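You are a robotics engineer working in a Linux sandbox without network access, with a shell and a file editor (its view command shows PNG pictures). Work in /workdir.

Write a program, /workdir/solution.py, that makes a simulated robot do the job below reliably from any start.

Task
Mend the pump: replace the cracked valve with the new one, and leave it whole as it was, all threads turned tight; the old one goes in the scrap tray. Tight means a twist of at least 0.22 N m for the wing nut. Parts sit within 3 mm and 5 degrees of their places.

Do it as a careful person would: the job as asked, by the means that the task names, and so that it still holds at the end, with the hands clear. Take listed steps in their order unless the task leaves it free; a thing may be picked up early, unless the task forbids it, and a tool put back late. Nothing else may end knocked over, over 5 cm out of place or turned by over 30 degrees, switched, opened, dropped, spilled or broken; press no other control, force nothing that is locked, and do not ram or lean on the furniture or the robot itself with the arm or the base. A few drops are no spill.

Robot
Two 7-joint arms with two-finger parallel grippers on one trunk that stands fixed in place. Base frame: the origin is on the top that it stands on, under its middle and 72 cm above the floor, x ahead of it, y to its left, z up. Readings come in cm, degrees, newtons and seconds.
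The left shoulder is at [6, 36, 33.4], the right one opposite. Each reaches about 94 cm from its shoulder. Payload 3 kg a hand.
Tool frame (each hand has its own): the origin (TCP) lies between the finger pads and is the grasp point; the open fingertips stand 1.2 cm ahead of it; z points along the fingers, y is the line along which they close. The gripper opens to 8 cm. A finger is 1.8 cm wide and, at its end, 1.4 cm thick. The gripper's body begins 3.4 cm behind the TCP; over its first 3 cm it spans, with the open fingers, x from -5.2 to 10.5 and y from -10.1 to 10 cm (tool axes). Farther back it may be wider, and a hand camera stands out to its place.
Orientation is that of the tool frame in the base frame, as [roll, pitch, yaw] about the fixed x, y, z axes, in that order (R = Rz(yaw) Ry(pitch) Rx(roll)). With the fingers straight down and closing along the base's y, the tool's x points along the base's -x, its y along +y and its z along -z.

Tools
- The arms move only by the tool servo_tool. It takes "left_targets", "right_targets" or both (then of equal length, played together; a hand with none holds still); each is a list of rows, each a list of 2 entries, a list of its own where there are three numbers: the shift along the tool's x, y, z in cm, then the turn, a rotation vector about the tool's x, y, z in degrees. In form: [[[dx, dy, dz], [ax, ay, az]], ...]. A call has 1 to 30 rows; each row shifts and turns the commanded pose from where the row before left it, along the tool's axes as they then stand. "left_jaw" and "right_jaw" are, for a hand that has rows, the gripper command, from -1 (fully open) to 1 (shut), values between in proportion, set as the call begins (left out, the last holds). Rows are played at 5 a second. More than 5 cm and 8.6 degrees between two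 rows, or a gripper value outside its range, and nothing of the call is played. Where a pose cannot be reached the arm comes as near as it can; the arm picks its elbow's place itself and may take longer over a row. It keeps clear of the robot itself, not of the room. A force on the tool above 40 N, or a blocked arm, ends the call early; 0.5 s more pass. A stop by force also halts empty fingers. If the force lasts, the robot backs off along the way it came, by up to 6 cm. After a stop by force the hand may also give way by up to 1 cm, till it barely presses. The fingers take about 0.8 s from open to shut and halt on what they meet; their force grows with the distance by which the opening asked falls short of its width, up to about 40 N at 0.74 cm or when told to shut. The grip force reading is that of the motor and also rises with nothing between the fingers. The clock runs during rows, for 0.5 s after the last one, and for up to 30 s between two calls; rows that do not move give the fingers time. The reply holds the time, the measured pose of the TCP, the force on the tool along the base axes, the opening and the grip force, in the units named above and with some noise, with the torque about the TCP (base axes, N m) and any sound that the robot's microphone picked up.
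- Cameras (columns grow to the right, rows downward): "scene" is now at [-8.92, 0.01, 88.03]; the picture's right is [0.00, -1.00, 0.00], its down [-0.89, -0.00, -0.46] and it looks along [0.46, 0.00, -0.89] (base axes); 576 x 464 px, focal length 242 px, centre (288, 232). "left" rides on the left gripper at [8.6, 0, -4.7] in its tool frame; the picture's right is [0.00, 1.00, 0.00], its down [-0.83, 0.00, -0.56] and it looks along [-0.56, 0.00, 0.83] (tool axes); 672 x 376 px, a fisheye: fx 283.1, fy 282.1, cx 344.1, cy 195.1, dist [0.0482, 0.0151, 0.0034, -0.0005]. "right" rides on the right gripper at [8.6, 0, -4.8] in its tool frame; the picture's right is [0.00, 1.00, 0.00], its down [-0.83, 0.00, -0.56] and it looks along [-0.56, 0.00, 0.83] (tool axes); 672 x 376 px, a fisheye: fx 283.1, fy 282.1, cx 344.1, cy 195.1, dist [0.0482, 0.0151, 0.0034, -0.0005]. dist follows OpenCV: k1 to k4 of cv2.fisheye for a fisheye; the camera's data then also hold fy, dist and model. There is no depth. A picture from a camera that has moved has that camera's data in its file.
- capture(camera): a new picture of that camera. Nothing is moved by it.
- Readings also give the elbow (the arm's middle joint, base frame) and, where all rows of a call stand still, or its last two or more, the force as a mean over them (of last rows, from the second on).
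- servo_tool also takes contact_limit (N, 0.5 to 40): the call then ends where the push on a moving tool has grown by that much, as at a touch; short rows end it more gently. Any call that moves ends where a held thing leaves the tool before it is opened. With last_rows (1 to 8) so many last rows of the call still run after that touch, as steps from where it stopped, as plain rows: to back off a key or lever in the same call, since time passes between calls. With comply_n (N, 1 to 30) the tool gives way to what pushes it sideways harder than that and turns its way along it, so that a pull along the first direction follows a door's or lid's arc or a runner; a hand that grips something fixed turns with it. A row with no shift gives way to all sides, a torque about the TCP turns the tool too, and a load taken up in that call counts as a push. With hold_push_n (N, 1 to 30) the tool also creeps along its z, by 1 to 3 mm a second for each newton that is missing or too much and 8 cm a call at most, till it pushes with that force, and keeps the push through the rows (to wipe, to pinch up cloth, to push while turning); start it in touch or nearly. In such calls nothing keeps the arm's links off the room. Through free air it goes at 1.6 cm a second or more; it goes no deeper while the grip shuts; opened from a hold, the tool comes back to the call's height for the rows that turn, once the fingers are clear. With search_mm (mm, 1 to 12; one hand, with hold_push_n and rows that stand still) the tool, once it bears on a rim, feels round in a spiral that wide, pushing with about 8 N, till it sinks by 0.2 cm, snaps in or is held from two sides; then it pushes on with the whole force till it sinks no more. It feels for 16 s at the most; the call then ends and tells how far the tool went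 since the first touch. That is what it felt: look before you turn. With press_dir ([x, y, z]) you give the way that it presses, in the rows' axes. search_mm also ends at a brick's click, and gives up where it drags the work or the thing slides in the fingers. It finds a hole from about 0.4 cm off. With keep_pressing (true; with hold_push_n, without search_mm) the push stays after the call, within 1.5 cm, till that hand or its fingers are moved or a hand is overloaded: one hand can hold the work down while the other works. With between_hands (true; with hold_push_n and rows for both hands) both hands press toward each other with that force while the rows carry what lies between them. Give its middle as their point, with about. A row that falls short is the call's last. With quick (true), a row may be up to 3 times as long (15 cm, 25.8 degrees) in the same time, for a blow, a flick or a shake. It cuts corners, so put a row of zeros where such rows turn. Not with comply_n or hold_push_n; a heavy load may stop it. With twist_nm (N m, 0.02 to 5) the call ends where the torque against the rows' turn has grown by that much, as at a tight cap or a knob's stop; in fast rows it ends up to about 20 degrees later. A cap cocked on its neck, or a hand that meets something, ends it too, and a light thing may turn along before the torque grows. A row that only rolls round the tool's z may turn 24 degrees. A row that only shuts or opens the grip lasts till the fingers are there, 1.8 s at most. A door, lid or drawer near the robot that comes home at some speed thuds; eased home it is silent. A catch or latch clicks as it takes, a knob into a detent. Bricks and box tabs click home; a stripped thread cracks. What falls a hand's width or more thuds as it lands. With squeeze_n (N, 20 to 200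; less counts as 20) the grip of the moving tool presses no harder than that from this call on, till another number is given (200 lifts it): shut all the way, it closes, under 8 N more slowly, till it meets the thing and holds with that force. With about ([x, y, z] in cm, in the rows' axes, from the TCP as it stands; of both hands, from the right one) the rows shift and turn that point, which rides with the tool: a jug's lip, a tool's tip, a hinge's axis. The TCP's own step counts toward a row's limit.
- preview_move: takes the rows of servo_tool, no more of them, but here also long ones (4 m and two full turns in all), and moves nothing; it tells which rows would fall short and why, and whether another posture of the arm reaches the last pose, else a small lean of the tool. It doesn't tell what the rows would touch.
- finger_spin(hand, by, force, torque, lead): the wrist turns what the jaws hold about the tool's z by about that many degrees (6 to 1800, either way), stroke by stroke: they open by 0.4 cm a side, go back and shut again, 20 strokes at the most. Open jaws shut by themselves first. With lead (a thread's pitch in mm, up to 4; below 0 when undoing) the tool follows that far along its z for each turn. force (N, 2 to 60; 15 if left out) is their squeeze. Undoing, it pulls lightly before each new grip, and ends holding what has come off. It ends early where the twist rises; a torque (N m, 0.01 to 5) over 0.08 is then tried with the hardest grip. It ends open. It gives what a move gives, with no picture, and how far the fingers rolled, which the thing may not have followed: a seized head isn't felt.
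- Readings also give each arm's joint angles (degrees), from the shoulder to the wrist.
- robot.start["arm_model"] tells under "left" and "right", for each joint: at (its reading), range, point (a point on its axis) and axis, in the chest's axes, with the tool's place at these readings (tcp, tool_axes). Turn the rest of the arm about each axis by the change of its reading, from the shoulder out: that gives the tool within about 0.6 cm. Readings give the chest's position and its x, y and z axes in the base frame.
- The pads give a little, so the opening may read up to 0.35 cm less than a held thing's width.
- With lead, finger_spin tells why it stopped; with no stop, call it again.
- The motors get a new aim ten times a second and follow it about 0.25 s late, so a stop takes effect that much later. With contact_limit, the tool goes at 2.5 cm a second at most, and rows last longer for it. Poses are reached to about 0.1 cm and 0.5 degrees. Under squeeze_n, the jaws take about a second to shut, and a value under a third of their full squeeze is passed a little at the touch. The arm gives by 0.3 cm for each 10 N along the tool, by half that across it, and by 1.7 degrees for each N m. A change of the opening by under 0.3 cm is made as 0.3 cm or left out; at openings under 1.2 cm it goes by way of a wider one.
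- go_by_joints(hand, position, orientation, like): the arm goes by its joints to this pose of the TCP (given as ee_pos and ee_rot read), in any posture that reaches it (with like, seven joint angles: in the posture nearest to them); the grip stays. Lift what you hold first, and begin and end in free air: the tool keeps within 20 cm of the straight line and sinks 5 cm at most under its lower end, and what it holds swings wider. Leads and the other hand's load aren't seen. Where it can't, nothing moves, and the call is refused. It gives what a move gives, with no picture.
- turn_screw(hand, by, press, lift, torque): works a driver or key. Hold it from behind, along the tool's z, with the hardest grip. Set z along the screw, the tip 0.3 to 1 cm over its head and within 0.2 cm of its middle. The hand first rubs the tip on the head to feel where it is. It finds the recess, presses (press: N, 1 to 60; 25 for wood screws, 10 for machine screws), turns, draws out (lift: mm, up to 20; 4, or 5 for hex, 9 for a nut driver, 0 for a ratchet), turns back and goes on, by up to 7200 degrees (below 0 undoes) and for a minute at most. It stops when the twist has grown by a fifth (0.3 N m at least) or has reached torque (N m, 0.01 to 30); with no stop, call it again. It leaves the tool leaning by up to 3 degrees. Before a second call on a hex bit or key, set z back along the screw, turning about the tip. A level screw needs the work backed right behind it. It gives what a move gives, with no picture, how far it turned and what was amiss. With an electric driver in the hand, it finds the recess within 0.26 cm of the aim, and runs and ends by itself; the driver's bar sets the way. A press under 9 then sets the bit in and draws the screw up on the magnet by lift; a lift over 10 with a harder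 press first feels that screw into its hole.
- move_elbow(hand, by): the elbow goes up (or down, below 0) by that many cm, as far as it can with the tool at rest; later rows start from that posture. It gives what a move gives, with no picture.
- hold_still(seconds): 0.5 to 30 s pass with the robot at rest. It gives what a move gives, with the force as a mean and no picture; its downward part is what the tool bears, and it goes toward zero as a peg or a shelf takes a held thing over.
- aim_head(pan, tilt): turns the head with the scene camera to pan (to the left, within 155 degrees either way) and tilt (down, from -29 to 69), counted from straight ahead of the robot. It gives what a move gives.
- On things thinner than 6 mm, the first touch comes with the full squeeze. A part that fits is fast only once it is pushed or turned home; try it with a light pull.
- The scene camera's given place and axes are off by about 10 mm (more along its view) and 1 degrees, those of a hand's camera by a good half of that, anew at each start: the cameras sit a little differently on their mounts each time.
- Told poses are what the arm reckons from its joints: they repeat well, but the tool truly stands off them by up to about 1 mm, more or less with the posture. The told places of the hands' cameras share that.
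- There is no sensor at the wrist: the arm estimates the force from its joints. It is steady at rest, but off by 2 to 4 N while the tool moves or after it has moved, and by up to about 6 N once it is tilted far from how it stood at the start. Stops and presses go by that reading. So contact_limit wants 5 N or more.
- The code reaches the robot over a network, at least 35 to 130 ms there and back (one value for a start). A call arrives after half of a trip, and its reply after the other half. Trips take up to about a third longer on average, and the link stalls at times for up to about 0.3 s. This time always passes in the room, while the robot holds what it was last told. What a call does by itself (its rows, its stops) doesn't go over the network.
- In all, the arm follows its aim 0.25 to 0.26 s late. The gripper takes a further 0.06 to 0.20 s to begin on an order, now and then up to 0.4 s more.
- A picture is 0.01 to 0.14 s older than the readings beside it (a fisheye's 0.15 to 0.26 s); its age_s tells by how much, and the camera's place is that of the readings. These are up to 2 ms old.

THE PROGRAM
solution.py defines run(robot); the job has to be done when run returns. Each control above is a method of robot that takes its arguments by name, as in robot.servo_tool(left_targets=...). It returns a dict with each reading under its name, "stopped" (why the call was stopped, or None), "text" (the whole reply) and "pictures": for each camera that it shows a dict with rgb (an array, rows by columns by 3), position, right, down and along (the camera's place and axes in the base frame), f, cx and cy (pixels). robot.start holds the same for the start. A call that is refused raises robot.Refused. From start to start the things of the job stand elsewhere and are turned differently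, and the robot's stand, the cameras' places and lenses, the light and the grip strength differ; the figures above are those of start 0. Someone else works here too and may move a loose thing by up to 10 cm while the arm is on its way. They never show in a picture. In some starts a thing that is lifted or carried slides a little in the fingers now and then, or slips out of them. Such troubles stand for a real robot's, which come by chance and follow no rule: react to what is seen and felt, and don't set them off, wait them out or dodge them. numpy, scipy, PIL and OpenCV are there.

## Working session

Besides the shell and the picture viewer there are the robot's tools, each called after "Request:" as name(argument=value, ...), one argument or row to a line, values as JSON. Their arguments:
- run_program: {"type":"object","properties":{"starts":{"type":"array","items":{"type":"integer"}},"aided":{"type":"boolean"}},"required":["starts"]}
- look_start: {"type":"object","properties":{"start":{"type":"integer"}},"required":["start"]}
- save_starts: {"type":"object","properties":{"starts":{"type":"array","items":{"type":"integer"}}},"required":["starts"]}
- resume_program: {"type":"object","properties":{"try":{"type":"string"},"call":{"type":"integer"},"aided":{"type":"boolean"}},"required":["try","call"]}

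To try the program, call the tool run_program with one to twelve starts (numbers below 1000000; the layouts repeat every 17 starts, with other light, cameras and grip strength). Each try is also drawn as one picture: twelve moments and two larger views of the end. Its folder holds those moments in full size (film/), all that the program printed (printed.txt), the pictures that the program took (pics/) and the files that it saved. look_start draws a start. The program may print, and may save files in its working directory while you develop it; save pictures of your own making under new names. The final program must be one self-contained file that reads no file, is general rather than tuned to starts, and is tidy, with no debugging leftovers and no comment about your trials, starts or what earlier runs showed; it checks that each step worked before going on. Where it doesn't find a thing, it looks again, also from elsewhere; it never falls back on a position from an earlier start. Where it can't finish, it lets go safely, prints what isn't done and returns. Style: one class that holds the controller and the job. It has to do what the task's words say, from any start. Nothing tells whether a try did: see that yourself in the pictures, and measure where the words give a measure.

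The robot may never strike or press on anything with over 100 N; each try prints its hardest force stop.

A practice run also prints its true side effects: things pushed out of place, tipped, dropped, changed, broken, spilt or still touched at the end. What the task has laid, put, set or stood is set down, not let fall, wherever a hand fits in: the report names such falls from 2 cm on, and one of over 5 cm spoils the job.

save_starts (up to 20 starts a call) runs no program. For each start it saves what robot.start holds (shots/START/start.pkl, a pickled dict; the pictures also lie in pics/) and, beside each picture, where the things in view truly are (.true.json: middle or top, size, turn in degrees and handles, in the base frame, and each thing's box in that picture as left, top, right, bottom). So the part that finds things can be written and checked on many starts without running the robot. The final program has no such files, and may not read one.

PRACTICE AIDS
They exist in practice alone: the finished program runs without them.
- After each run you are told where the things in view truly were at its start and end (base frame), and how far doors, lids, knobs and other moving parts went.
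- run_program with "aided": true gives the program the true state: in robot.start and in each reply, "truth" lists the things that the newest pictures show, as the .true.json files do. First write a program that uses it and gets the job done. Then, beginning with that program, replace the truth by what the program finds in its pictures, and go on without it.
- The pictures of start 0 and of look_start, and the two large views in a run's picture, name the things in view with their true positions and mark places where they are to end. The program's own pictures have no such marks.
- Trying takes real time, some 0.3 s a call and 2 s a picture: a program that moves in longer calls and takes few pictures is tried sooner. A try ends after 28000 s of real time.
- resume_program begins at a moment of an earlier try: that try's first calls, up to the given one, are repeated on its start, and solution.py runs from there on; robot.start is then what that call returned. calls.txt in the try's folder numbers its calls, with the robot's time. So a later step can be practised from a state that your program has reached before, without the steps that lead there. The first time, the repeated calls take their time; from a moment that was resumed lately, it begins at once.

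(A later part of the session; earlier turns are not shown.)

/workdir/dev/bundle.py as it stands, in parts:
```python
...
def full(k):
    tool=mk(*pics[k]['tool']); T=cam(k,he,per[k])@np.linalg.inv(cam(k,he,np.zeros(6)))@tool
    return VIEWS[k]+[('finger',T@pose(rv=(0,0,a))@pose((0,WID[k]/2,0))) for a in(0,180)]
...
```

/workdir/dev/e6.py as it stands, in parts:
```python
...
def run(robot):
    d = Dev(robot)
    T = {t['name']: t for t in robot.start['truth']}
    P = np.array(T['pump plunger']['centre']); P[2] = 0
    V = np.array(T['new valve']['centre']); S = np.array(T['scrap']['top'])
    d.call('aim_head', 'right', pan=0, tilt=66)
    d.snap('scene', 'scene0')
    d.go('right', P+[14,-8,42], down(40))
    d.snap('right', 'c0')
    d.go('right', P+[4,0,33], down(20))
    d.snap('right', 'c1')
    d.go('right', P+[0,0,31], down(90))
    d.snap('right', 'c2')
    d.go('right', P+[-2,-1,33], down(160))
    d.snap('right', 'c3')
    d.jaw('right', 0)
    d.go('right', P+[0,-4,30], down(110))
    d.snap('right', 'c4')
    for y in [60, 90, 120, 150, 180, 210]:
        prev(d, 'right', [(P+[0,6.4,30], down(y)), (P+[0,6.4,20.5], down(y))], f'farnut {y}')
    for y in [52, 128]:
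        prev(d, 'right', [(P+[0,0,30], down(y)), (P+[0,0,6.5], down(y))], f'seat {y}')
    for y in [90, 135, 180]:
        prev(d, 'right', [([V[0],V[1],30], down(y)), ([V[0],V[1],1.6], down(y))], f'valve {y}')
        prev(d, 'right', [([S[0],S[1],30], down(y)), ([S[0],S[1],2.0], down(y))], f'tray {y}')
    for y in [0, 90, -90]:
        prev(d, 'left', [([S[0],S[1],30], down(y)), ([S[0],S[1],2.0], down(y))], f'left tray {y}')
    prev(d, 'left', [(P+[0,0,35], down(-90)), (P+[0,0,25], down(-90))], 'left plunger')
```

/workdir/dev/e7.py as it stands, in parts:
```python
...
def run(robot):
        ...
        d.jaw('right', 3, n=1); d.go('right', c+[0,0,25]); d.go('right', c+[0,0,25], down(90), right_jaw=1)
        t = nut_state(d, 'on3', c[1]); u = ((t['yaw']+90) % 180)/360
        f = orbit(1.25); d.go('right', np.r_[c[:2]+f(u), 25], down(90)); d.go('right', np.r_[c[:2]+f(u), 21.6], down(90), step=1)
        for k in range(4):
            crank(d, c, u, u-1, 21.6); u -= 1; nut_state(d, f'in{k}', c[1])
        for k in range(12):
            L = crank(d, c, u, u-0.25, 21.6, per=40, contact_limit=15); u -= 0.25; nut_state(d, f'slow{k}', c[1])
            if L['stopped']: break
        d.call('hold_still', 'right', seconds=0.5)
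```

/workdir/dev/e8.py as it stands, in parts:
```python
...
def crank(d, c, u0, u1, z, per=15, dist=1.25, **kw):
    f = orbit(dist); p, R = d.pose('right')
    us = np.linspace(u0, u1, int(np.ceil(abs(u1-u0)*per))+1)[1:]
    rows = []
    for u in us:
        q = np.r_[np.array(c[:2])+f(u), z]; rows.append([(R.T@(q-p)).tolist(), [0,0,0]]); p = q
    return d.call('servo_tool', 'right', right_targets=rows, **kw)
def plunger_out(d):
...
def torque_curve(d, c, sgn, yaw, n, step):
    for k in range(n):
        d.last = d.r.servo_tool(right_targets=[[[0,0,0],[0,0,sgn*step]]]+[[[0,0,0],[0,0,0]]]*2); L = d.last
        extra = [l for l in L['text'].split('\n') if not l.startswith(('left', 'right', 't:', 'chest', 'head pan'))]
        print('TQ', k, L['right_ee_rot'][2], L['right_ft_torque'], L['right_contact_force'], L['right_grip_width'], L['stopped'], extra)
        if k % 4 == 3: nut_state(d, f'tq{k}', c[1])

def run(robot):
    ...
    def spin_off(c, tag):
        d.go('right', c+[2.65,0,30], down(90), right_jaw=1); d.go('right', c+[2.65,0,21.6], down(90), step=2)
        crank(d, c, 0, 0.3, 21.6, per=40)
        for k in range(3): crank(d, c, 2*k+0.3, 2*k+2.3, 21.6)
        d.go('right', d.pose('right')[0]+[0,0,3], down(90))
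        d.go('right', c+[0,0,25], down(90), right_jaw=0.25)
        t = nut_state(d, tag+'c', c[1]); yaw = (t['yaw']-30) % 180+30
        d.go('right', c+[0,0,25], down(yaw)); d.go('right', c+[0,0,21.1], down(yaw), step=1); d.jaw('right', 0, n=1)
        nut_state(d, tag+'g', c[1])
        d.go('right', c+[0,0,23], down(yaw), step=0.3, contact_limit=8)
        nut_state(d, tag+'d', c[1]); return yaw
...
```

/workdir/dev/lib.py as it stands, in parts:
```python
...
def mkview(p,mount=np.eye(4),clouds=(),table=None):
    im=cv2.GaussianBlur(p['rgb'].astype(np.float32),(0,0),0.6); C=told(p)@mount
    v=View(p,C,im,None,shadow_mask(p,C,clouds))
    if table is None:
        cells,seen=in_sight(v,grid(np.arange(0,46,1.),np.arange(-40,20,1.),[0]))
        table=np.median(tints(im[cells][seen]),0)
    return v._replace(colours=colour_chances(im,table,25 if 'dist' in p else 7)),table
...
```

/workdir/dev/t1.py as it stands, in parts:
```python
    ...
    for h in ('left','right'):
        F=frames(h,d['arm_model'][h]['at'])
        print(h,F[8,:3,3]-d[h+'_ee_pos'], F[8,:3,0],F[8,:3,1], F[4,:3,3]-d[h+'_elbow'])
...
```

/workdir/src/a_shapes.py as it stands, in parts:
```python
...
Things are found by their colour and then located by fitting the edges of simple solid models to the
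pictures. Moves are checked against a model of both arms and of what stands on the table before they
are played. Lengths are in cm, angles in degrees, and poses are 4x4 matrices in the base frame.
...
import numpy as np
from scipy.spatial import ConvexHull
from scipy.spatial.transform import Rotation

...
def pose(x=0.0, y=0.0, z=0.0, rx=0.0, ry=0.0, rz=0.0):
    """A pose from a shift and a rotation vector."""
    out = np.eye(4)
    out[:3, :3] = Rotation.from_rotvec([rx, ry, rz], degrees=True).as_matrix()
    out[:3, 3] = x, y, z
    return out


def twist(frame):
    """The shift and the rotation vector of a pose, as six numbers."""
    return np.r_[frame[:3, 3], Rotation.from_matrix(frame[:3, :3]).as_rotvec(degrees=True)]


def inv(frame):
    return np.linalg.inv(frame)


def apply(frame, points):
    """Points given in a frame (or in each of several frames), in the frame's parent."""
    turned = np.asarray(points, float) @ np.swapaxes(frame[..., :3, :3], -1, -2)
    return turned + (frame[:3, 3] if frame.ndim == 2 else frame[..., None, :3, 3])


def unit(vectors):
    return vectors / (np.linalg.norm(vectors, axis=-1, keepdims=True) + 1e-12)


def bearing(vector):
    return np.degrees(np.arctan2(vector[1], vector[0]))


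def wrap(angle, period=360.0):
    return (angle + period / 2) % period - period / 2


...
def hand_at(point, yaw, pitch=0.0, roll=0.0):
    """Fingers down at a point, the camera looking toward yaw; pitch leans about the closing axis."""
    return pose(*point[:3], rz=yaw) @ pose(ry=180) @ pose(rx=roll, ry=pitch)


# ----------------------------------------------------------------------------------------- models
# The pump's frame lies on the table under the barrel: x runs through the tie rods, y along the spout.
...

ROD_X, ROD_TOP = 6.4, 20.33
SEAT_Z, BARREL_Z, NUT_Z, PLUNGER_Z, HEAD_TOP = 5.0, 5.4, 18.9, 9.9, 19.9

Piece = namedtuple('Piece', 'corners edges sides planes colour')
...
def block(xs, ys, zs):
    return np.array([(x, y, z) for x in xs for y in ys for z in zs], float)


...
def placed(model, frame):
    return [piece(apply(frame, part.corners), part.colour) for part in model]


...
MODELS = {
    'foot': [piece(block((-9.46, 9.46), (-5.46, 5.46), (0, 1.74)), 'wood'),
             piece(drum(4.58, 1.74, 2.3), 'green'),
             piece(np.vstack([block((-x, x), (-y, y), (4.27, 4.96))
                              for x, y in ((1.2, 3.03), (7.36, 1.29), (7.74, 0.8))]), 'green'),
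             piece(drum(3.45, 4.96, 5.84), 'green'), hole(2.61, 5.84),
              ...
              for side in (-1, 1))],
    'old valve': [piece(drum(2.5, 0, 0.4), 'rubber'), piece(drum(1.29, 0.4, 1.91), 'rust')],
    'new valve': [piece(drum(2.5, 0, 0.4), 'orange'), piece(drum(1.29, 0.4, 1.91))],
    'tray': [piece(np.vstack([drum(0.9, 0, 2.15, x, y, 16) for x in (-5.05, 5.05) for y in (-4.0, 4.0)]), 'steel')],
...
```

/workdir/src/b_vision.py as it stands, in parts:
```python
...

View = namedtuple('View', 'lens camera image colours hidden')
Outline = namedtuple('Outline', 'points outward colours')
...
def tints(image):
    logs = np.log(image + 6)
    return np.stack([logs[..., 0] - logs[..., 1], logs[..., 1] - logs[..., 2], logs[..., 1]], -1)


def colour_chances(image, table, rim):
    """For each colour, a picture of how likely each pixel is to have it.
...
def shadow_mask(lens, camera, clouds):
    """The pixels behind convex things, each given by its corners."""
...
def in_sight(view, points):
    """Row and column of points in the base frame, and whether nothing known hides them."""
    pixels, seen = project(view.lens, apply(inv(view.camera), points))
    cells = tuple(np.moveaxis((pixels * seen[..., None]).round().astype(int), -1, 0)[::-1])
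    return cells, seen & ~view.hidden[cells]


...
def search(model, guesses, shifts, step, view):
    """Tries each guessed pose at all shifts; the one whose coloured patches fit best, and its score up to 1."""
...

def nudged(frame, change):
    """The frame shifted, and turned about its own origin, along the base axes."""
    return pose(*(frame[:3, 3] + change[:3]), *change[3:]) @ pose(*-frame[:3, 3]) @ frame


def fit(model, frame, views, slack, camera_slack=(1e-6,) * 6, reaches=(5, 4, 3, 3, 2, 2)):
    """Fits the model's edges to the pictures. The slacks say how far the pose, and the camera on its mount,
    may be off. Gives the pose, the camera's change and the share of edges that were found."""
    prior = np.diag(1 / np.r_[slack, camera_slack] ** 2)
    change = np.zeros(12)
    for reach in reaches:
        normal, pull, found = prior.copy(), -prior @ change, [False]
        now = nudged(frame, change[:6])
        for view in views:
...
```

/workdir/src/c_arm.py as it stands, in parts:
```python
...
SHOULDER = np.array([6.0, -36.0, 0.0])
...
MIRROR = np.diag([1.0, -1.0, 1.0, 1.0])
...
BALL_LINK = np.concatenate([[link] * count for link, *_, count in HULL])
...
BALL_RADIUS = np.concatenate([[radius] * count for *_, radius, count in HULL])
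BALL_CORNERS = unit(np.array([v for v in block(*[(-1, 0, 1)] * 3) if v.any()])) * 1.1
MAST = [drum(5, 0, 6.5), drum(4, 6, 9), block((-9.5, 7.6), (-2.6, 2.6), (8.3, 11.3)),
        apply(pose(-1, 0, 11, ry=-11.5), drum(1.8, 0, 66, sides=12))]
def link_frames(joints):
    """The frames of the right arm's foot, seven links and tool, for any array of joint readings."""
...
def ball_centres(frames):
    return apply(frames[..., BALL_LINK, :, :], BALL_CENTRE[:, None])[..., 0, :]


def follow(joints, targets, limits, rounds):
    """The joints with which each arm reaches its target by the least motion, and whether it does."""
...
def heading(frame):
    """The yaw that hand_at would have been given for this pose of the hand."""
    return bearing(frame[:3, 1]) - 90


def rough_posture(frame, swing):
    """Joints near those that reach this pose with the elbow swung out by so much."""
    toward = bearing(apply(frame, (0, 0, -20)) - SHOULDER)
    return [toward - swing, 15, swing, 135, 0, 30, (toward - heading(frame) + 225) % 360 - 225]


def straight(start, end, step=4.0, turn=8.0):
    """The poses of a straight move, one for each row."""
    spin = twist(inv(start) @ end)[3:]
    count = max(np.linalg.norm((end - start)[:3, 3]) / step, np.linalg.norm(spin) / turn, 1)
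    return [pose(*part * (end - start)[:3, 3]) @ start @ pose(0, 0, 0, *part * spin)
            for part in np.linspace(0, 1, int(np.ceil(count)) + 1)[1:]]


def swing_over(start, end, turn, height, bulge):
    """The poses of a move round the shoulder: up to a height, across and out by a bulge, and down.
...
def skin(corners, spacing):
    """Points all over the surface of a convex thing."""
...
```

View /tmp/a.png

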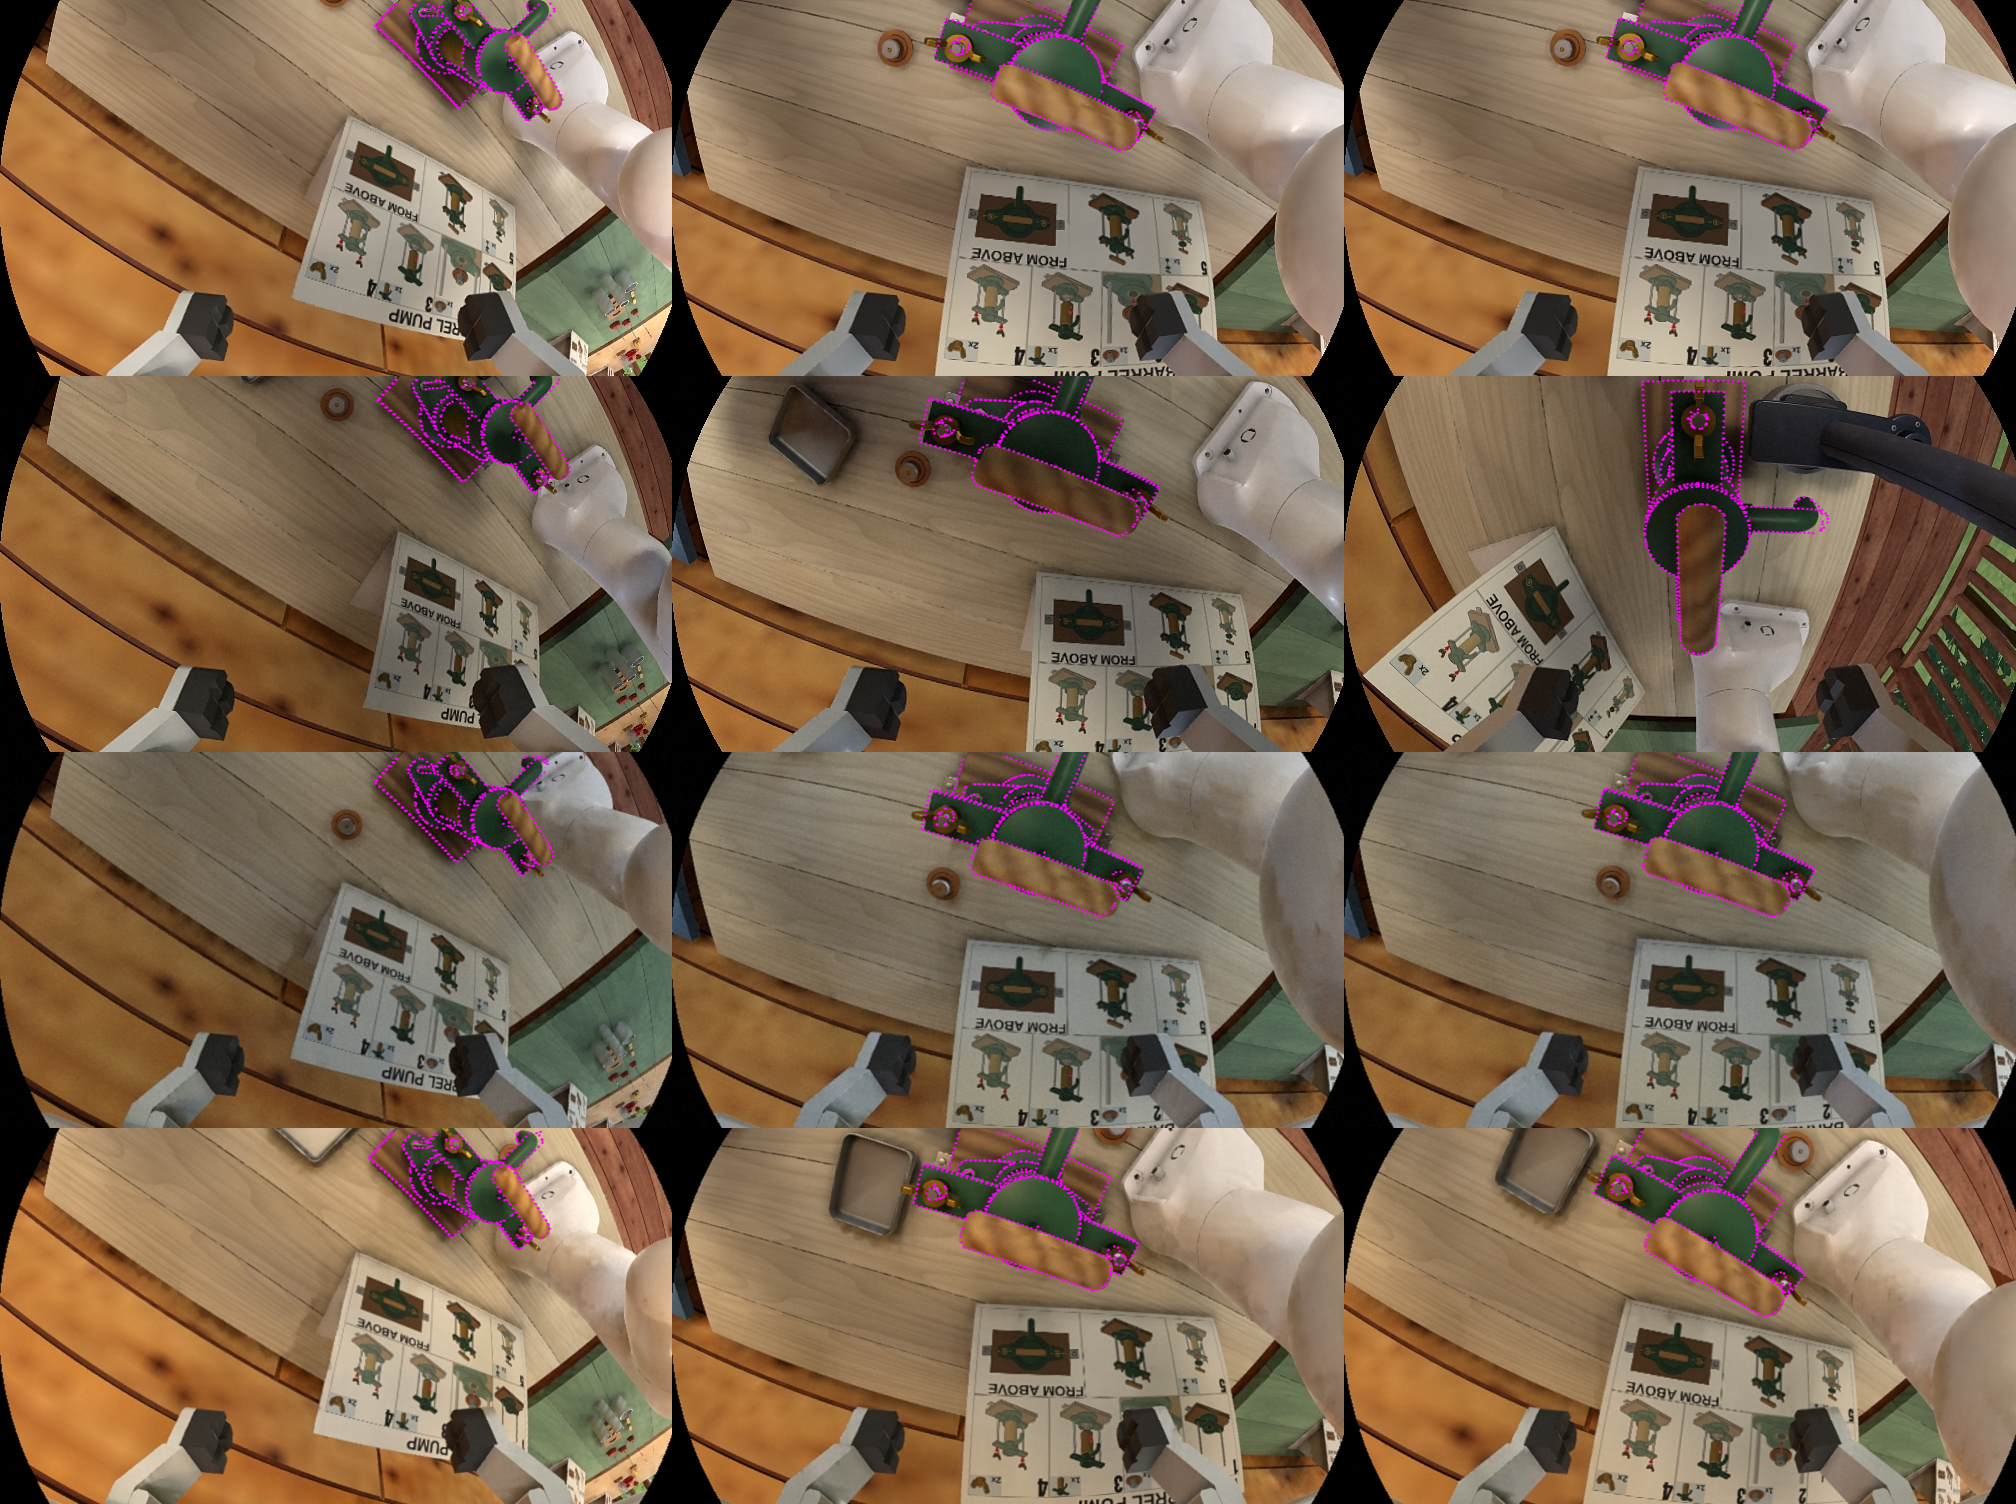

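```bash
cd /workdir
grep -h -A3 "move_elbow" runs/*/printed.txt | cut -c1-330 | head -20; grep -h "go_by_joints" runs/*/printed.txt | cut -c1-300 | head; grep -n "go_by_joints" -B8 -A3 dev/e9.py | head -70; grep -h -i "preview\|in reach\|fall short" runs/011*/printed.txt | cut -c1-260 | sort | uniq -c | sort -rn | head -8
```

```text
go_by_joints left t 2.6 pos [56.81, 65.24, 38.1] rot [-179.9, 0.0, -149.9] F [-0.8, -1.6, -0.7] T [0.1, -0.2, -0.06] w 8.0 gf 0.1 q [-25.7, 4.9, -4.5, 105.1, 0.6, 70.0, -0.2] stopped None pics []
go_by_joints left t 4.3 pos [33.44, 87.75, 38.07] rot [-179.8, -0.1, -118.0] F [0.7, 1.6, -0.3] T [-0.03, -0.01, 0.0] w 8.0 gf 0.0 q [-57.4, 4.9, -4.8, 105.1, 0.6, 70.1, -0.4] stopped None pics []
go_by_joints left t 1.8 pos [56.79, 65.37, 38.06] rot [180.0, -0.1, -149.9] F [-0.4, -1.2, 1.6] T [0.06, -0.13, 0.08] w 7.99 gf 0.1 q [-30.2, 5.0, 0.2, 105.0, 0.0, 70.1, 0.0] stopped None pics []
go_by_joints left t 3.9 pos [25.98, 91.15, 38.08] rot [179.9, 0.0, -109.9] F [-1.0, 0.3, 1.2] T [-0.24, -0.19, 0.07] w 7.99 gf 0.0 q [-64.5, 5.1, -5.8, 105.0, 0.5, 70.1, -0.3] stopped None pics []
go_by_joints left t 6.5 pos [-13.99, 91.22, 38.0] rot [-180.0, 0.1, -70.1] F [1.5, 0.6, 0.2] T [-0.02, 0.1, 0.0] w 7.99 gf 0.1 q [-103.3, 5.1, -6.8, 105.1, 0.6, 69.8, -0.4] stopped None pics []
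go_by_joints right t 15.4 pos [22.4, 9.06, 26.3] rot [171.7, -44.0, 60.1] F [1.4, -0.4, -0.1] T [0.28, -0.04, -0.21] w 7.56 gf 0.0 q [55.1, -12.1, 9.2, 149.8, -96.3, 9.7, -79.3] stopped stopped (right hand): the force on the tool passed its limit at 60 N (the readings are from after the stop); the c
go_by_joints right t 16.9 pos [17.55, 7.67, 27.0] rot [172.6, -44.8, 69.8] F [1.4, 0.0, -1.6] T [0.24, -0.02, -0.13] w 7.6 gf 0.0 q [56.6, -16.6, 10.0, 152.3, -107.6, 2.9, -72.9] stopped stopped (right hand): the force on the tool passed its limit at 43 N (the readings are from after the stop); the 
go_by_joints right t 26.1 pos [15.08, 4.71, 21.0] rot [-169.1, -33.1, 41.4] F [0.8, -1.2, 5.6] T [0.05, -0.21, -0.14] w 7.6 gf 0.1 q [54.3, -12.7, 12.7, 158.0, -94.4, 1.1, -63.0] stopped stopped (right hand): the force on the tool passed its limit at 40 N (the readings are from after the stop); the 
1-import os, sys
2-sys.path.insert(0,'/workdir/dev')
3-KIN
4-def tilt(yaw,a,b): return down(yaw)@Rot.from_rotvec(np.radians([a,b,0])).as_matrix()
5-def joints(d,h,q):
6-    T=frames(h,np.array(q,float))[8]; R=T[:3,:3]@(np.diag([1,-1,1.]) if h=='left' else np.eye(3))
7-    t=time.time()
8:    try: d.call('go_by_joints',h,hand=h,position=T[:3,3].tolist(),orientation=Rot.from_matrix(R).as_euler('xyz',degrees=True).tolist(),like=[float(x) for x in q])
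9-    except d.r.Refused as e: print('REFUSED',q,e)
10-def prev(d,tag,*stops):
11-    rows=[];frm=d.pose('right')
      1 PV ('v14', 130, 0, 0) 6 right hand would fall short: row 3, 4, 5, 6 (row 3: the arm would meet the other arm; short by 7.9 cm and 0.0 degrees; no clear posture reaches the last pose from here)
      1 PV ('v14', 130, 0, -30) 6 right hand would fall short: row 4, 5, 6 (row 4: the arm would meet the robot's body; short by 0.4 cm and 0.0 degrees; no clear posture reaches the last pose from here; it does with the tool turned by [17.0, -20.0, -15.0] degrees abou
      1 PV ('v14', 130, 0, -20) 6 right hand would fall short: row 3, 4, 5, 6 (row 3: the arm would meet the other arm; short by 5.9 cm and 0.0 degrees; no clear posture reaches the last pose from here)
      1 PV ('v14', 130, 0, -10) 6 right hand would fall short: row 3, 4, 5, 6 (row 3: the arm would meet the other arm; short by 7.0 cm and 0.0 degrees; no clear posture reaches the last pose from here)
      1 PV ('v14', 130, -10, 0) 6 right hand would fall short: row 3, 4, 5, 6 (row 3: the arm would meet the other arm; short by 10.3 cm and 0.0 degrees; no clear posture reaches the last pose from here)
      1 PV ('v14', 130, -10, -30) 6 right hand would fall short: row 3, 4, 5, 6 (row 3: the arm would meet the other arm; short by 7.9 cm and 0.0 degrees; no clear posture reaches the last pose from here; it does with the tool turned by [27.0, -1.0, -14.0] degrees abo
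      1 PV ('v14', 130, -10, -20) 6 right hand would fall short: row 3, 4, 5, 6 (row 3: the arm would meet the other arm; short by 8.9 cm and 0.0 degrees; no clear posture reaches the last pose from here; it does with the tool turned by [28.0, -2.0, -11.0] degrees abo
      1 PV ('v14', 130, -10, -10) 6 right hand would fall short: row 3, 4, 5, 6 (row 3: the arm would meet the other arm; short by 9.6 cm and 0.0 degrees; no clear posture reaches the last pose from here)
```

```bash
cd /workdir; sed -n 10,80p dev/e9.py | cut -c1-260; grep -h -i "elbow" runs/011*/printed.txt runs/009*/printed.txt | cut -c1-250 | head; grep -h "v14" runs/011*/printed.txt | cut -c1-130 | head -50
```

```text
def prev(d,tag,*stops):
    rows=[];frm=d.pose('right')
    for p,R in stops:
        p=np.array(p,float); rows+=d.rows('right',p,R,step=12,turn=40,frm=frm); frm=(p,R)
    t=d.r.preview_move(right_targets=rows)['text']; print('PV',tag,len(rows),t.replace('\n',' ')[:330])
def run(robot):
    d=Dev(robot); v=int(os.getcwd().split('start')[-1])//17
    q=np.array(d.last['left_joint angles'])
    if v==0:
        for q1 in(-30,-62): joints(d,'left',[q1,5,0,105,0,70,0])
        d.snap('scene','sc0')
        d.go('right',[30,0,40],down(60)); d.go('right',[20,5,40],down(120))
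        for y in(100,110,120,130):
            for b in(0,-10,-20,-30):
                for a in (0,-10): prev(d,('v14',y,a,b),([3,18,36],tilt(y,a,b)),([0.3,22.4,16],tilt(y,a,b)),([0.3,22.4,2.2],tilt(y,a,b)))
    if v==1:
        d.go('right',[30,0,40],down(60)); d.go('right',[20,0,36],down(90))
        for p in([0,0,14],[0,0,10],[5,0,6],[-4,0,30],[7,0,2],[-6,0,20]): prev(d,('mast',p),([p[0],p[1],36],down(90)),(p,down(90)))
        for y in(0,20,40,140,160,180,200,220):
            for b in (0,20,-20,-35): prev(d,('v13',y,b),([12,2,30],tilt(y,0,b)),([9.6,2,2.2],tilt(y,0,b)))
        for y in(52,128,232): prev(d,('seat4',y),([12,5,30],down(y)),([12,5,7.5],down(y)))
    if v==2:
        for q1 in(-30,-70,-110): joints(d,'left',[q1,5,0,105,0,70,0])
        d.snap('scene','sc0')
        d.go('right',[30,-10,35],down(60)); d.go('right',[25,-15,30],down(150))
        for y in(90,150,225,285): prev(d,('tray',y),([25,-15,30],down((150+y)/2)),([12,-15,25],down(y)),([6,-20,15],down(y)),([6,-20,3],down(y)))
        for y in(90,150,225): prev(d,('v0',y),([25,-15,30],down((150+y)/2)),([12,-11,20],down(y)),([12,-11,2.2],down(y)))
        joints(d,'right',[57,-10,10,150,-100,10,-79]); d.snap('scene','sc1')
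        joints(d,'right',QHI); d.snap('scene','sc2')
        d.go('right',[6,-20,12],down(285),step=3); d.go('right',[6,-20,4],down(285),step=2); d.snap('scene','sc3'); d.snap('right','h')
        d.go('right',[6,-20,22],down(285),step=3)
        joints(d,'right',[60,0,0,130,0,50,-20])
    print('.'+' '*1500+'.')
PV ('v14', 100, 0, 0) 6 right hand would fall short: row 5, 6 (row 5: the arm would meet the robot's body; short by 1.7 cm and 0.0
PV ('v14', 100, -10, 0) 6 right hand would fall short: row 4, 5, 6 (row 4: the arm would meet the other arm; short by 10.5 cm and 
PV ('v14', 100, 0, -10) 6 right hand would fall short: row 3, 4, 5, 6 (row 3: the arm would meet the robot's body; short by 4.6 cm
PV ('v14', 100, -10, -10) 6 right hand would fall short: row 5, 6 (row 5: the arm would meet the robot's body; short by 1.3 cm and
PV ('v14', 100, 0, -20) 6 right hand would fall short: row 3, 4, 5, 6 (row 3: the arm would meet the robot's body; short by 5.3 cm
PV ('v14', 100, -10, -20) 6 every row is in reach
PV ('v14', 100, 0, -30) 6 right hand would fall short: row 3, 4, 5, 6 (row 3: the arm would meet the robot's body; short by 4.2 cm
PV ('v14', 100, -10, -30) 6 right hand would fall short: row 3, 4, 5, 6 (row 3: the arm would meet the robot's body; short by 4.0 
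PV ('v14', 110, 0, 0) 6 right hand would fall short: row 3, 4, 5, 6 (row 3: the arm would meet the other arm; short by 0.7 cm and 
PV ('v14', 110, -10, 0) 6 right hand would fall short: row 3, 4, 5, 6 (row 3: the arm would meet the other arm; short by 4.6 cm an
PV ('v14', 110, 0, -10) 6 right hand would fall short: row 3, 4, 5, 6 (row 3: the arm would meet the robot's body; short by 4.6 cm
PV ('v14', 110, -10, -10) 6 right hand would fall short: row 4, 5, 6 (row 4: the arm would meet the other arm; short by 8.9 cm and
PV ('v14', 110, 0, -20) 6 right hand would fall short: row 3, 4, 5, 6 (row 3: the arm would meet the robot's body; short by 4.4 cm
PV ('v14', 110, -10, -20) 6 right hand would fall short: row 5, 6 (row 5: the arm would meet the robot's body; short by 3.7 cm and
PV ('v14', 110, 0, -30) 6 right hand would fall short: row 3, 4, 5, 6 (row 3: the arm would meet the robot's body; short by 4.6 cm
PV ('v14', 110, -10, -30) 6 every row is in reach
PV ('v14', 120, 0, 0) 6 right hand would fall short: row 3, 4, 5, 6 (row 3: the arm would meet the other arm; short by 6.0 cm and 
PV ('v14', 120, -10, 0) 6 right hand would fall short: row 3, 4, 5, 6 (row 3: the arm would meet the other arm; short by 8.5 cm an
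PV ('v14', 120, 0, -10) 6 right hand would fall short: row 3, 5, 6 (row 3: the arm would meet the other arm; short by 2.3 cm and 0
PV ('v14', 120, -10, -10) 6 right hand would fall short: row 3, 4, 5, 6 (row 3: the arm would meet the other arm; short by 6.9 cm 
PV ('v14', 120, 0, -20) 6 right hand would fall short: row 3, 4, 5, 6 (row 3: the arm would meet the robot's body; short by 3.5 cm
PV ('v14', 120, -10, -20) 6 right hand would fall short: row 4, 5, 6 (row 4: the arm would meet the robot's body; short by 1.0 cm 
PV ('v14', 120, 0, -30) 6 right hand would fall short: row 3, 4, 5, 6 (row 3: the arm would meet the robot's body; short by 3.9 cm
PV ('v14', 120, -10, -30) 6 right hand would fall short: row 4, 5, 6 (row 4: the arm would meet the robot's body; short by 0.9 cm 
PV ('v14', 130, 0, 0) 6 right hand would fall short: row 3, 4, 5, 6 (row 3: the arm would meet the other arm; short by 7.9 cm and 
PV ('v14', 130, -10, 0) 6 right hand would fall short: row 3, 4, 5, 6 (row 3: the arm would meet the other arm; short by 10.3 cm a
PV ('v14', 130, 0, -10) 6 right hand would fall short: row 3, 4, 5, 6 (row 3: the arm would meet the other arm; short by 7.0 cm an
PV ('v14', 130, -10, -10) 6 right hand would fall short: row 3, 4, 5, 6 (row 3: the arm would meet the other arm; short by 9.6 cm 
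PV ('v14', 130, 0, -20) 6 right hand would fall short: row 3, 4, 5, 6 (row 3: the arm would meet the other arm; short by 5.9 cm an
PV ('v14', 130, -10, -20) 6 right hand would fall short: row 3, 4, 5, 6 (row 3: the arm would meet the other arm; short by 8.9 cm 
PV ('v14', 130, 0, -30) 6 right hand would fall short: row 4, 5, 6 (row 4: the arm would meet the robot's body; short by 0.4 cm an
PV ('v14', 130, -10, -30) 6 right hand would fall short: row 3, 4, 5, 6 (row 3: the arm would meet the other arm; short by 7.9 cm 
```

```bash
cd /workdir; python - <<'E'
s=open('src/a_shapes.py').read()
s=s.replace("from scipy.spatial import ConvexHull\n","from scipy.optimize import least_squares\nfrom scipy.spatial import ConvexHull, cKDTree\n")
s=s.replace('''# ----------------------------------------------------------------------------------------- models''','''def up(frame, height):
    return pose(z=height) @ frame


def nudged(frame, change):
    """The frame shifted, and turned about its own origin, along the base axes."""
    return pose(*(frame[:3, 3] + change[:3]), *change[3:]) @ pose(*-frame[:3, 3]) @ frame


def apart(first, second):
    """The distance and the angle between two poses."""
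    change = twist(inv(first) @ second)
    return np.linalg.norm(change[:3]), np.linalg.norm(change[3:])


def lattice(spans, step):
    """Points a step apart that reach so far to both sides along x, y and z."""
    axes = [step * np.arange(-round(span / step), round(span / step) + 1) for span in spans]
    return np.stack(np.meshgrid(*axes, indexing='ij'), -1).reshape(-1, 3)


# ----------------------------------------------------------------------------------------- models''')
s=s.replace("""ROD_X, ROD_TOP = 6.4, 20.33
SEAT_Z, BARREL_Z, NUT_Z, PLUNGER_Z, HEAD_TOP = 5.0, 5.4, 18.9, 9.9, 19.9
""","""ROD_X, ROD_TOP = 6.4, 20.33
""")
open('src/a_shapes.py','w').write(s)
s=open('src/b_vision.py').read()
a=s.index('def nudged'); b=s.index('def fit(')
s=s[:a]+s[b:]
s=s.replace("View = namedtuple('View', 'lens camera image colours hidden')","View = namedtuple('View', 'lens camera image colours robot hidden')")
s+='''

def locate(model, guesses, spans, step, turn, view, slack):
    """Searches round the guesses, narrows the shift and the turn (a rotation vector) down, and fits the edges.
    Gives the pose, the score of its colours and the share of its edges that were found."""
    frame, score = search(model, guesses, lattice(spans, step), step, view)
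    turn = np.r_[0, 0, 0, turn]
    for _ in range(3):
        step, turn = step / 2, turn / 2
        guesses = [nudged(frame, count * turn) for count in ((-2, -1, 0, 1, 2) if turn.any() else (0,))]
        frame, score = search(model, guesses, lattice(np.minimum(spans, 2 * step), step), step, view)
    frame, _, share = fit(model, frame, [view], slack)
    return frame, score, share
'''
open('src/b_vision.py','w').write(s)
s=open('dev/lib.py').read()
s=s.replace("View(p,C,im,None,shadow_mask","View(p,C,im,None,(),shadow_mask")
open('dev/lib.py','w').write(s)
s=open('src/c_arm.py').read()
s=s.replace("if v.any()])) * 1.1","if v.any()]))")
open('src/c_arm.py','w').write(s)
E
cat > src/d_job.py <<'E'

# -------------------------------------------------------------------------------------------- job

# seat: its pose in the pump; entry, clear: how far above that it first touches, and is free to travel;
# height, yaws, pitches: where and how the hand takes it; opening, width: of the jaws before and on it;
# aside: where the arm would like to put it meanwhile
Part = namedtuple('Part', 'seat entry clear height yaws pitches opening width aside')
VALVE = Part(pose(z=5.0), 0.85, 17.0, 2.35, range(0, 360, 6), (0,), 3.8, 2.5, (36, -10))
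NUT = Part(None, 0.75, 4.0, 1.5, (0, 15, 165, 180, 195, 345), (0, -10, -20), 3.2, 1.6, (34, 0))
PARTS = {
    'plunger': Part(pose(z=9.9), 10.0, 12.5, 15.25, (0, 180), (0, -12, 12), 4.5, 1.75, (38, -42)),
    'near nut': NUT._replace(seat=pose(-ROD_X, 0, 19.6)),
    'far nut': NUT._replace(seat=pose(ROD_X, 0, 19.6)),
    'barrel': Part(pose(z=5.4), 2.35, 17.0, 12.9, (42, 138, 222, 318), (0,), 8.0, 6.1, (40, -20)),
    'old valve': VALVE,
    'new valve': VALVE,
}
NUTS = ('near nut', 'far nut')
TALL = ('plunger', 'barrel', 'foot', 'leaflet')
MODELS.update({name: MODELS['nut'] for name in NUTS})
TIGHT_Z = 18.9
ON_TABLE, IN_HAND = (1, 1, 0.01, 0.1, 0.1, 5), (0.5, 0.5, 0.5, 3, 3, 3)
LEAST_SCORE, LEAST_SHARE = 0.2, 0.45
TRIES = 5


class PumpMender:
    """Moves the robot, keeps track of where things are, and does the job step by step."""

    def __init__(self, robot):
        self.robot = robot
        self.state = robot.start
        self.limits = np.array(robot.start['arm_model']['right']['range'])
        self.mounts = {'scene': np.eye(4), 'right': np.eye(4)}  # how each camera sits off its told place
        self.table_tints = {}
        self.skins = {name: np.concatenate([skin(part.corners, 0.7) for part in model])
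                      for name, model in MODELS.items()}
        self.skins['tray'] = self.skins['tray'][(np.abs(self.skins['tray'][:, :2]) > (5.5, 4.5)).any(1)]
        self.places = {}  # the pose of each thing that is not in the hand
        self.fitted = ['foot', 'old valve', 'barrel', *NUTS, 'plunger']
        self.pump_grips = {}  # the grip with which each part came out of the pump
        self.held = None
        self.grip = None  # the tool's pose in the frame of what it holds
        self.bare = None  # spots on the table with nothing near them

    # ------------------------------------------------------------------------------------- moving

    @property
    def tool(self):
        frame = pose(*self.state['right_ee_pos'])
        frame[:3, :3] = Rotation.from_euler('xyz', self.state['right_ee_rot'], degrees=True).as_matrix()
        return frame

    @property
    def joints(self):
        return np.array(self.state['right_joint angles'], float)

    @property
    def width(self):
        return self.state['right_grip_width']

    def call(self, control, **arguments):
        self.state = getattr(self.robot, control)(**arguments)
        return self.state['stopped']

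    def rows(self, poses):
        return [twist(inv(before) @ after).reshape(2, 3).tolist() for before, after in zip([self.tool, *poses], poses)]

    def play(self, poses, **options):
        """Takes the tool through the poses; gives the reason if it was stopped."""
        rows, stopped = self.rows(poses), None
        while rows and not stopped:
            stopped = self.call('servo_tool', right_targets=rows[:30], **options)
            rows = rows[30:]
        if self.held and self.width < PARTS[self.held].width - 1.0:
            lost, self.held = self.held, None
            self.places[lost] = pose(*self.tool[:2, 3])
            raise RuntimeError(f'the {lost} slipped out of the fingers')
        return stopped

    def move(self, target, step=4.0, **options):
        """A straight move that has to arrive."""
        self.travel(straight(self.tool, target, step), **options)

    def travel(self, poses, **options):
        stopped = self.play(poses, **options)
        distance, angle = apart(self.tool, poses[-1])
        if stopped or distance > 1.0 or angle > 4.0:
            raise RuntimeError(f'the hand did not get where it should ({stopped or "out of reach"})')

    def settle(self, target):
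        """Comes to a pose in free air as exactly as the arm can."""
        for _ in range(4):
            distance, angle = apart(self.tool, target)
            if distance < 0.04 and angle < 0.2:
                return
            self.move(target, 2.0)

    def set_jaws(self, opening):
        if abs(opening - self.width) > 0.2:
            self.play([self.tool], right_jaw=1 - opening / 4)

    def go_by_joints(self, hand, frame, joints):
        angles = Rotation.from_matrix(frame[:3, :3]).as_euler('xyz', degrees=True)
        if self.call('go_by_joints', hand=hand, position=frame[:3, 3].tolist(), orientation=angles.tolist(),
                     like=[float(angle) for angle in joints]):
            raise RuntimeError(f'the {hand} arm was stopped')

    def park_left_arm(self):
        """Raises the left arm and turns its slim side to the pump."""
        toward = bearing(self.places['foot'][:3, 3] + (0, ROD_X, 0) - MIRROR[:3, :3] @ SHOULDER)
        joints = (-toward - 10, -35, 0, 55, 0, 60, 0)
        self.go_by_joints('left', MIRROR @ link_frames(joints)[8] @ MIRROR, joints)

    # ----------------------------------------------------------------------------------- planning

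    def surface(self, without=()):
        return cKDTree(np.concatenate([apply(frame, self.skins[name]) for name, frame in self.places.items()
                                       if name not in without] + [np.full((1, 3), 1e3)]))

    def room(self, joints, opening, touching):
        """The room that each posture has to spare; the fingers and their load may touch the things so named."""
        def to_points(tree, centres, radii):
            return (tree.query(centres, distance_upper_bound=11)[0] - radii).min(-1)

        def to_balls(mine, centres, radii):
            own = balls[:, mine]
            squares = ((own ** 2).sum(-1)[..., None] + (centres ** 2).sum(-1)[..., None, :]
                       - 2 * own @ np.swapaxes(centres, -1, -2))
            return (np.sqrt(squares.clip(0)) - BALL_RADIUS[mine, None] - radii).min((1, 2))

        frames = link_frames(joints)
        balls = ball_centres(frames)
        outer, inner = BALL_LINK >= 3, BALL_LINK <= 2
        tips = np.array([(0, side * (opening / 2 + y), z) for side in (-1, 1) for y, z in ((0.7, 0.3), (1.3, -1.7))])
        load = apply(inv(self.grip), self.skins[self.held][::12]) if self.held else tips
        left = ball_centres(MIRROR @ link_frames(self.state['left_joint angles']))
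        return np.min([to_points(self.surface(), balls[:, outer], BALL_RADIUS[outer] + 0.4),
                       to_points(self.surface(touching), apply(frames[:, 8], tips), 1.1),
                       to_points(self.surface(touching), apply(frames[:, 8], load), 0.8),
                       to_points(MAST_SURFACE, balls[:, outer], BALL_RADIUS[outer] - 0.3),
                       (balls[:, outer, 2] - BALL_RADIUS[outer]).min(1),
                       to_balls(outer, left, BALL_RADIUS + 1.8),
                       to_balls(BALL_LINK >= 5, balls[:, inner], BALL_RADIUS[inner] + 1.8)], 0).clip(max=4)

    def rehearse(self, joints, routes, opening, touching=(), first_rounds=4):
        """The room at each pose of each route (below 0 where out of reach), and the postures on the way."""
        postures, reached = [], []
        for index in range(max(map(len, routes))):
            targets = np.array([route[min(index, len(route) - 1)] for route in routes])
            joints, there = follow(joints, targets, self.limits, 4 if index else first_rounds)
            postures.append(joints)
            reached.append(there)
        postures, reached = np.stack(postures, 1), np.stack(reached, 1)
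        rooms = np.full(reached.shape, -9.0)
        whole = reached.all(1)
        if whole.any():
            rooms[whole] = self.room(postures[whole].reshape(-1, 7), opening, touching).reshape(whole.sum(), -1)
        return rooms, postures

    def in_reach(self, poses):
        """Asks the robot whether it can play these poses."""
        some = poses[::-(len(poses) // 30 + 1)][::-1]
        return 'fall short' not in self.robot.preview_move(right_targets=self.rows(some))['text']

    def way_to(self, target):
        """The roomiest short way to a pose, or None."""
        turn = wrap(heading(target) - heading(self.tool))
        ends = self.tool[2, 3], target[2, 3]
        ways = [swing_over(self.tool, target, turn, height, bulge)
                for turn in (turn, turn - np.copysign(360, turn)) if abs(turn) < 330
                for height in (min(ends), *np.arange(max(ends), 52, 7)) for bulge in (0, 12)]
        rooms = self.rehearse(np.tile(self.joints, (len(ways), 1)), ways, self.width)[0]
        costs = [((4 - room[:len(way)]) ** 2).sum() + len(way) for room, way in zip(rooms, ways)]
        least = min(0.0, self.room(self.joints[None], self.width, ())[0])
        clear = [ways[index] for index in np.argsort(costs) if rooms[index].min() >= least]
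        return next((way for way in clear[:4] if self.in_reach(way)), None)

    def reach(self, routes, costs, opening, touching=()):
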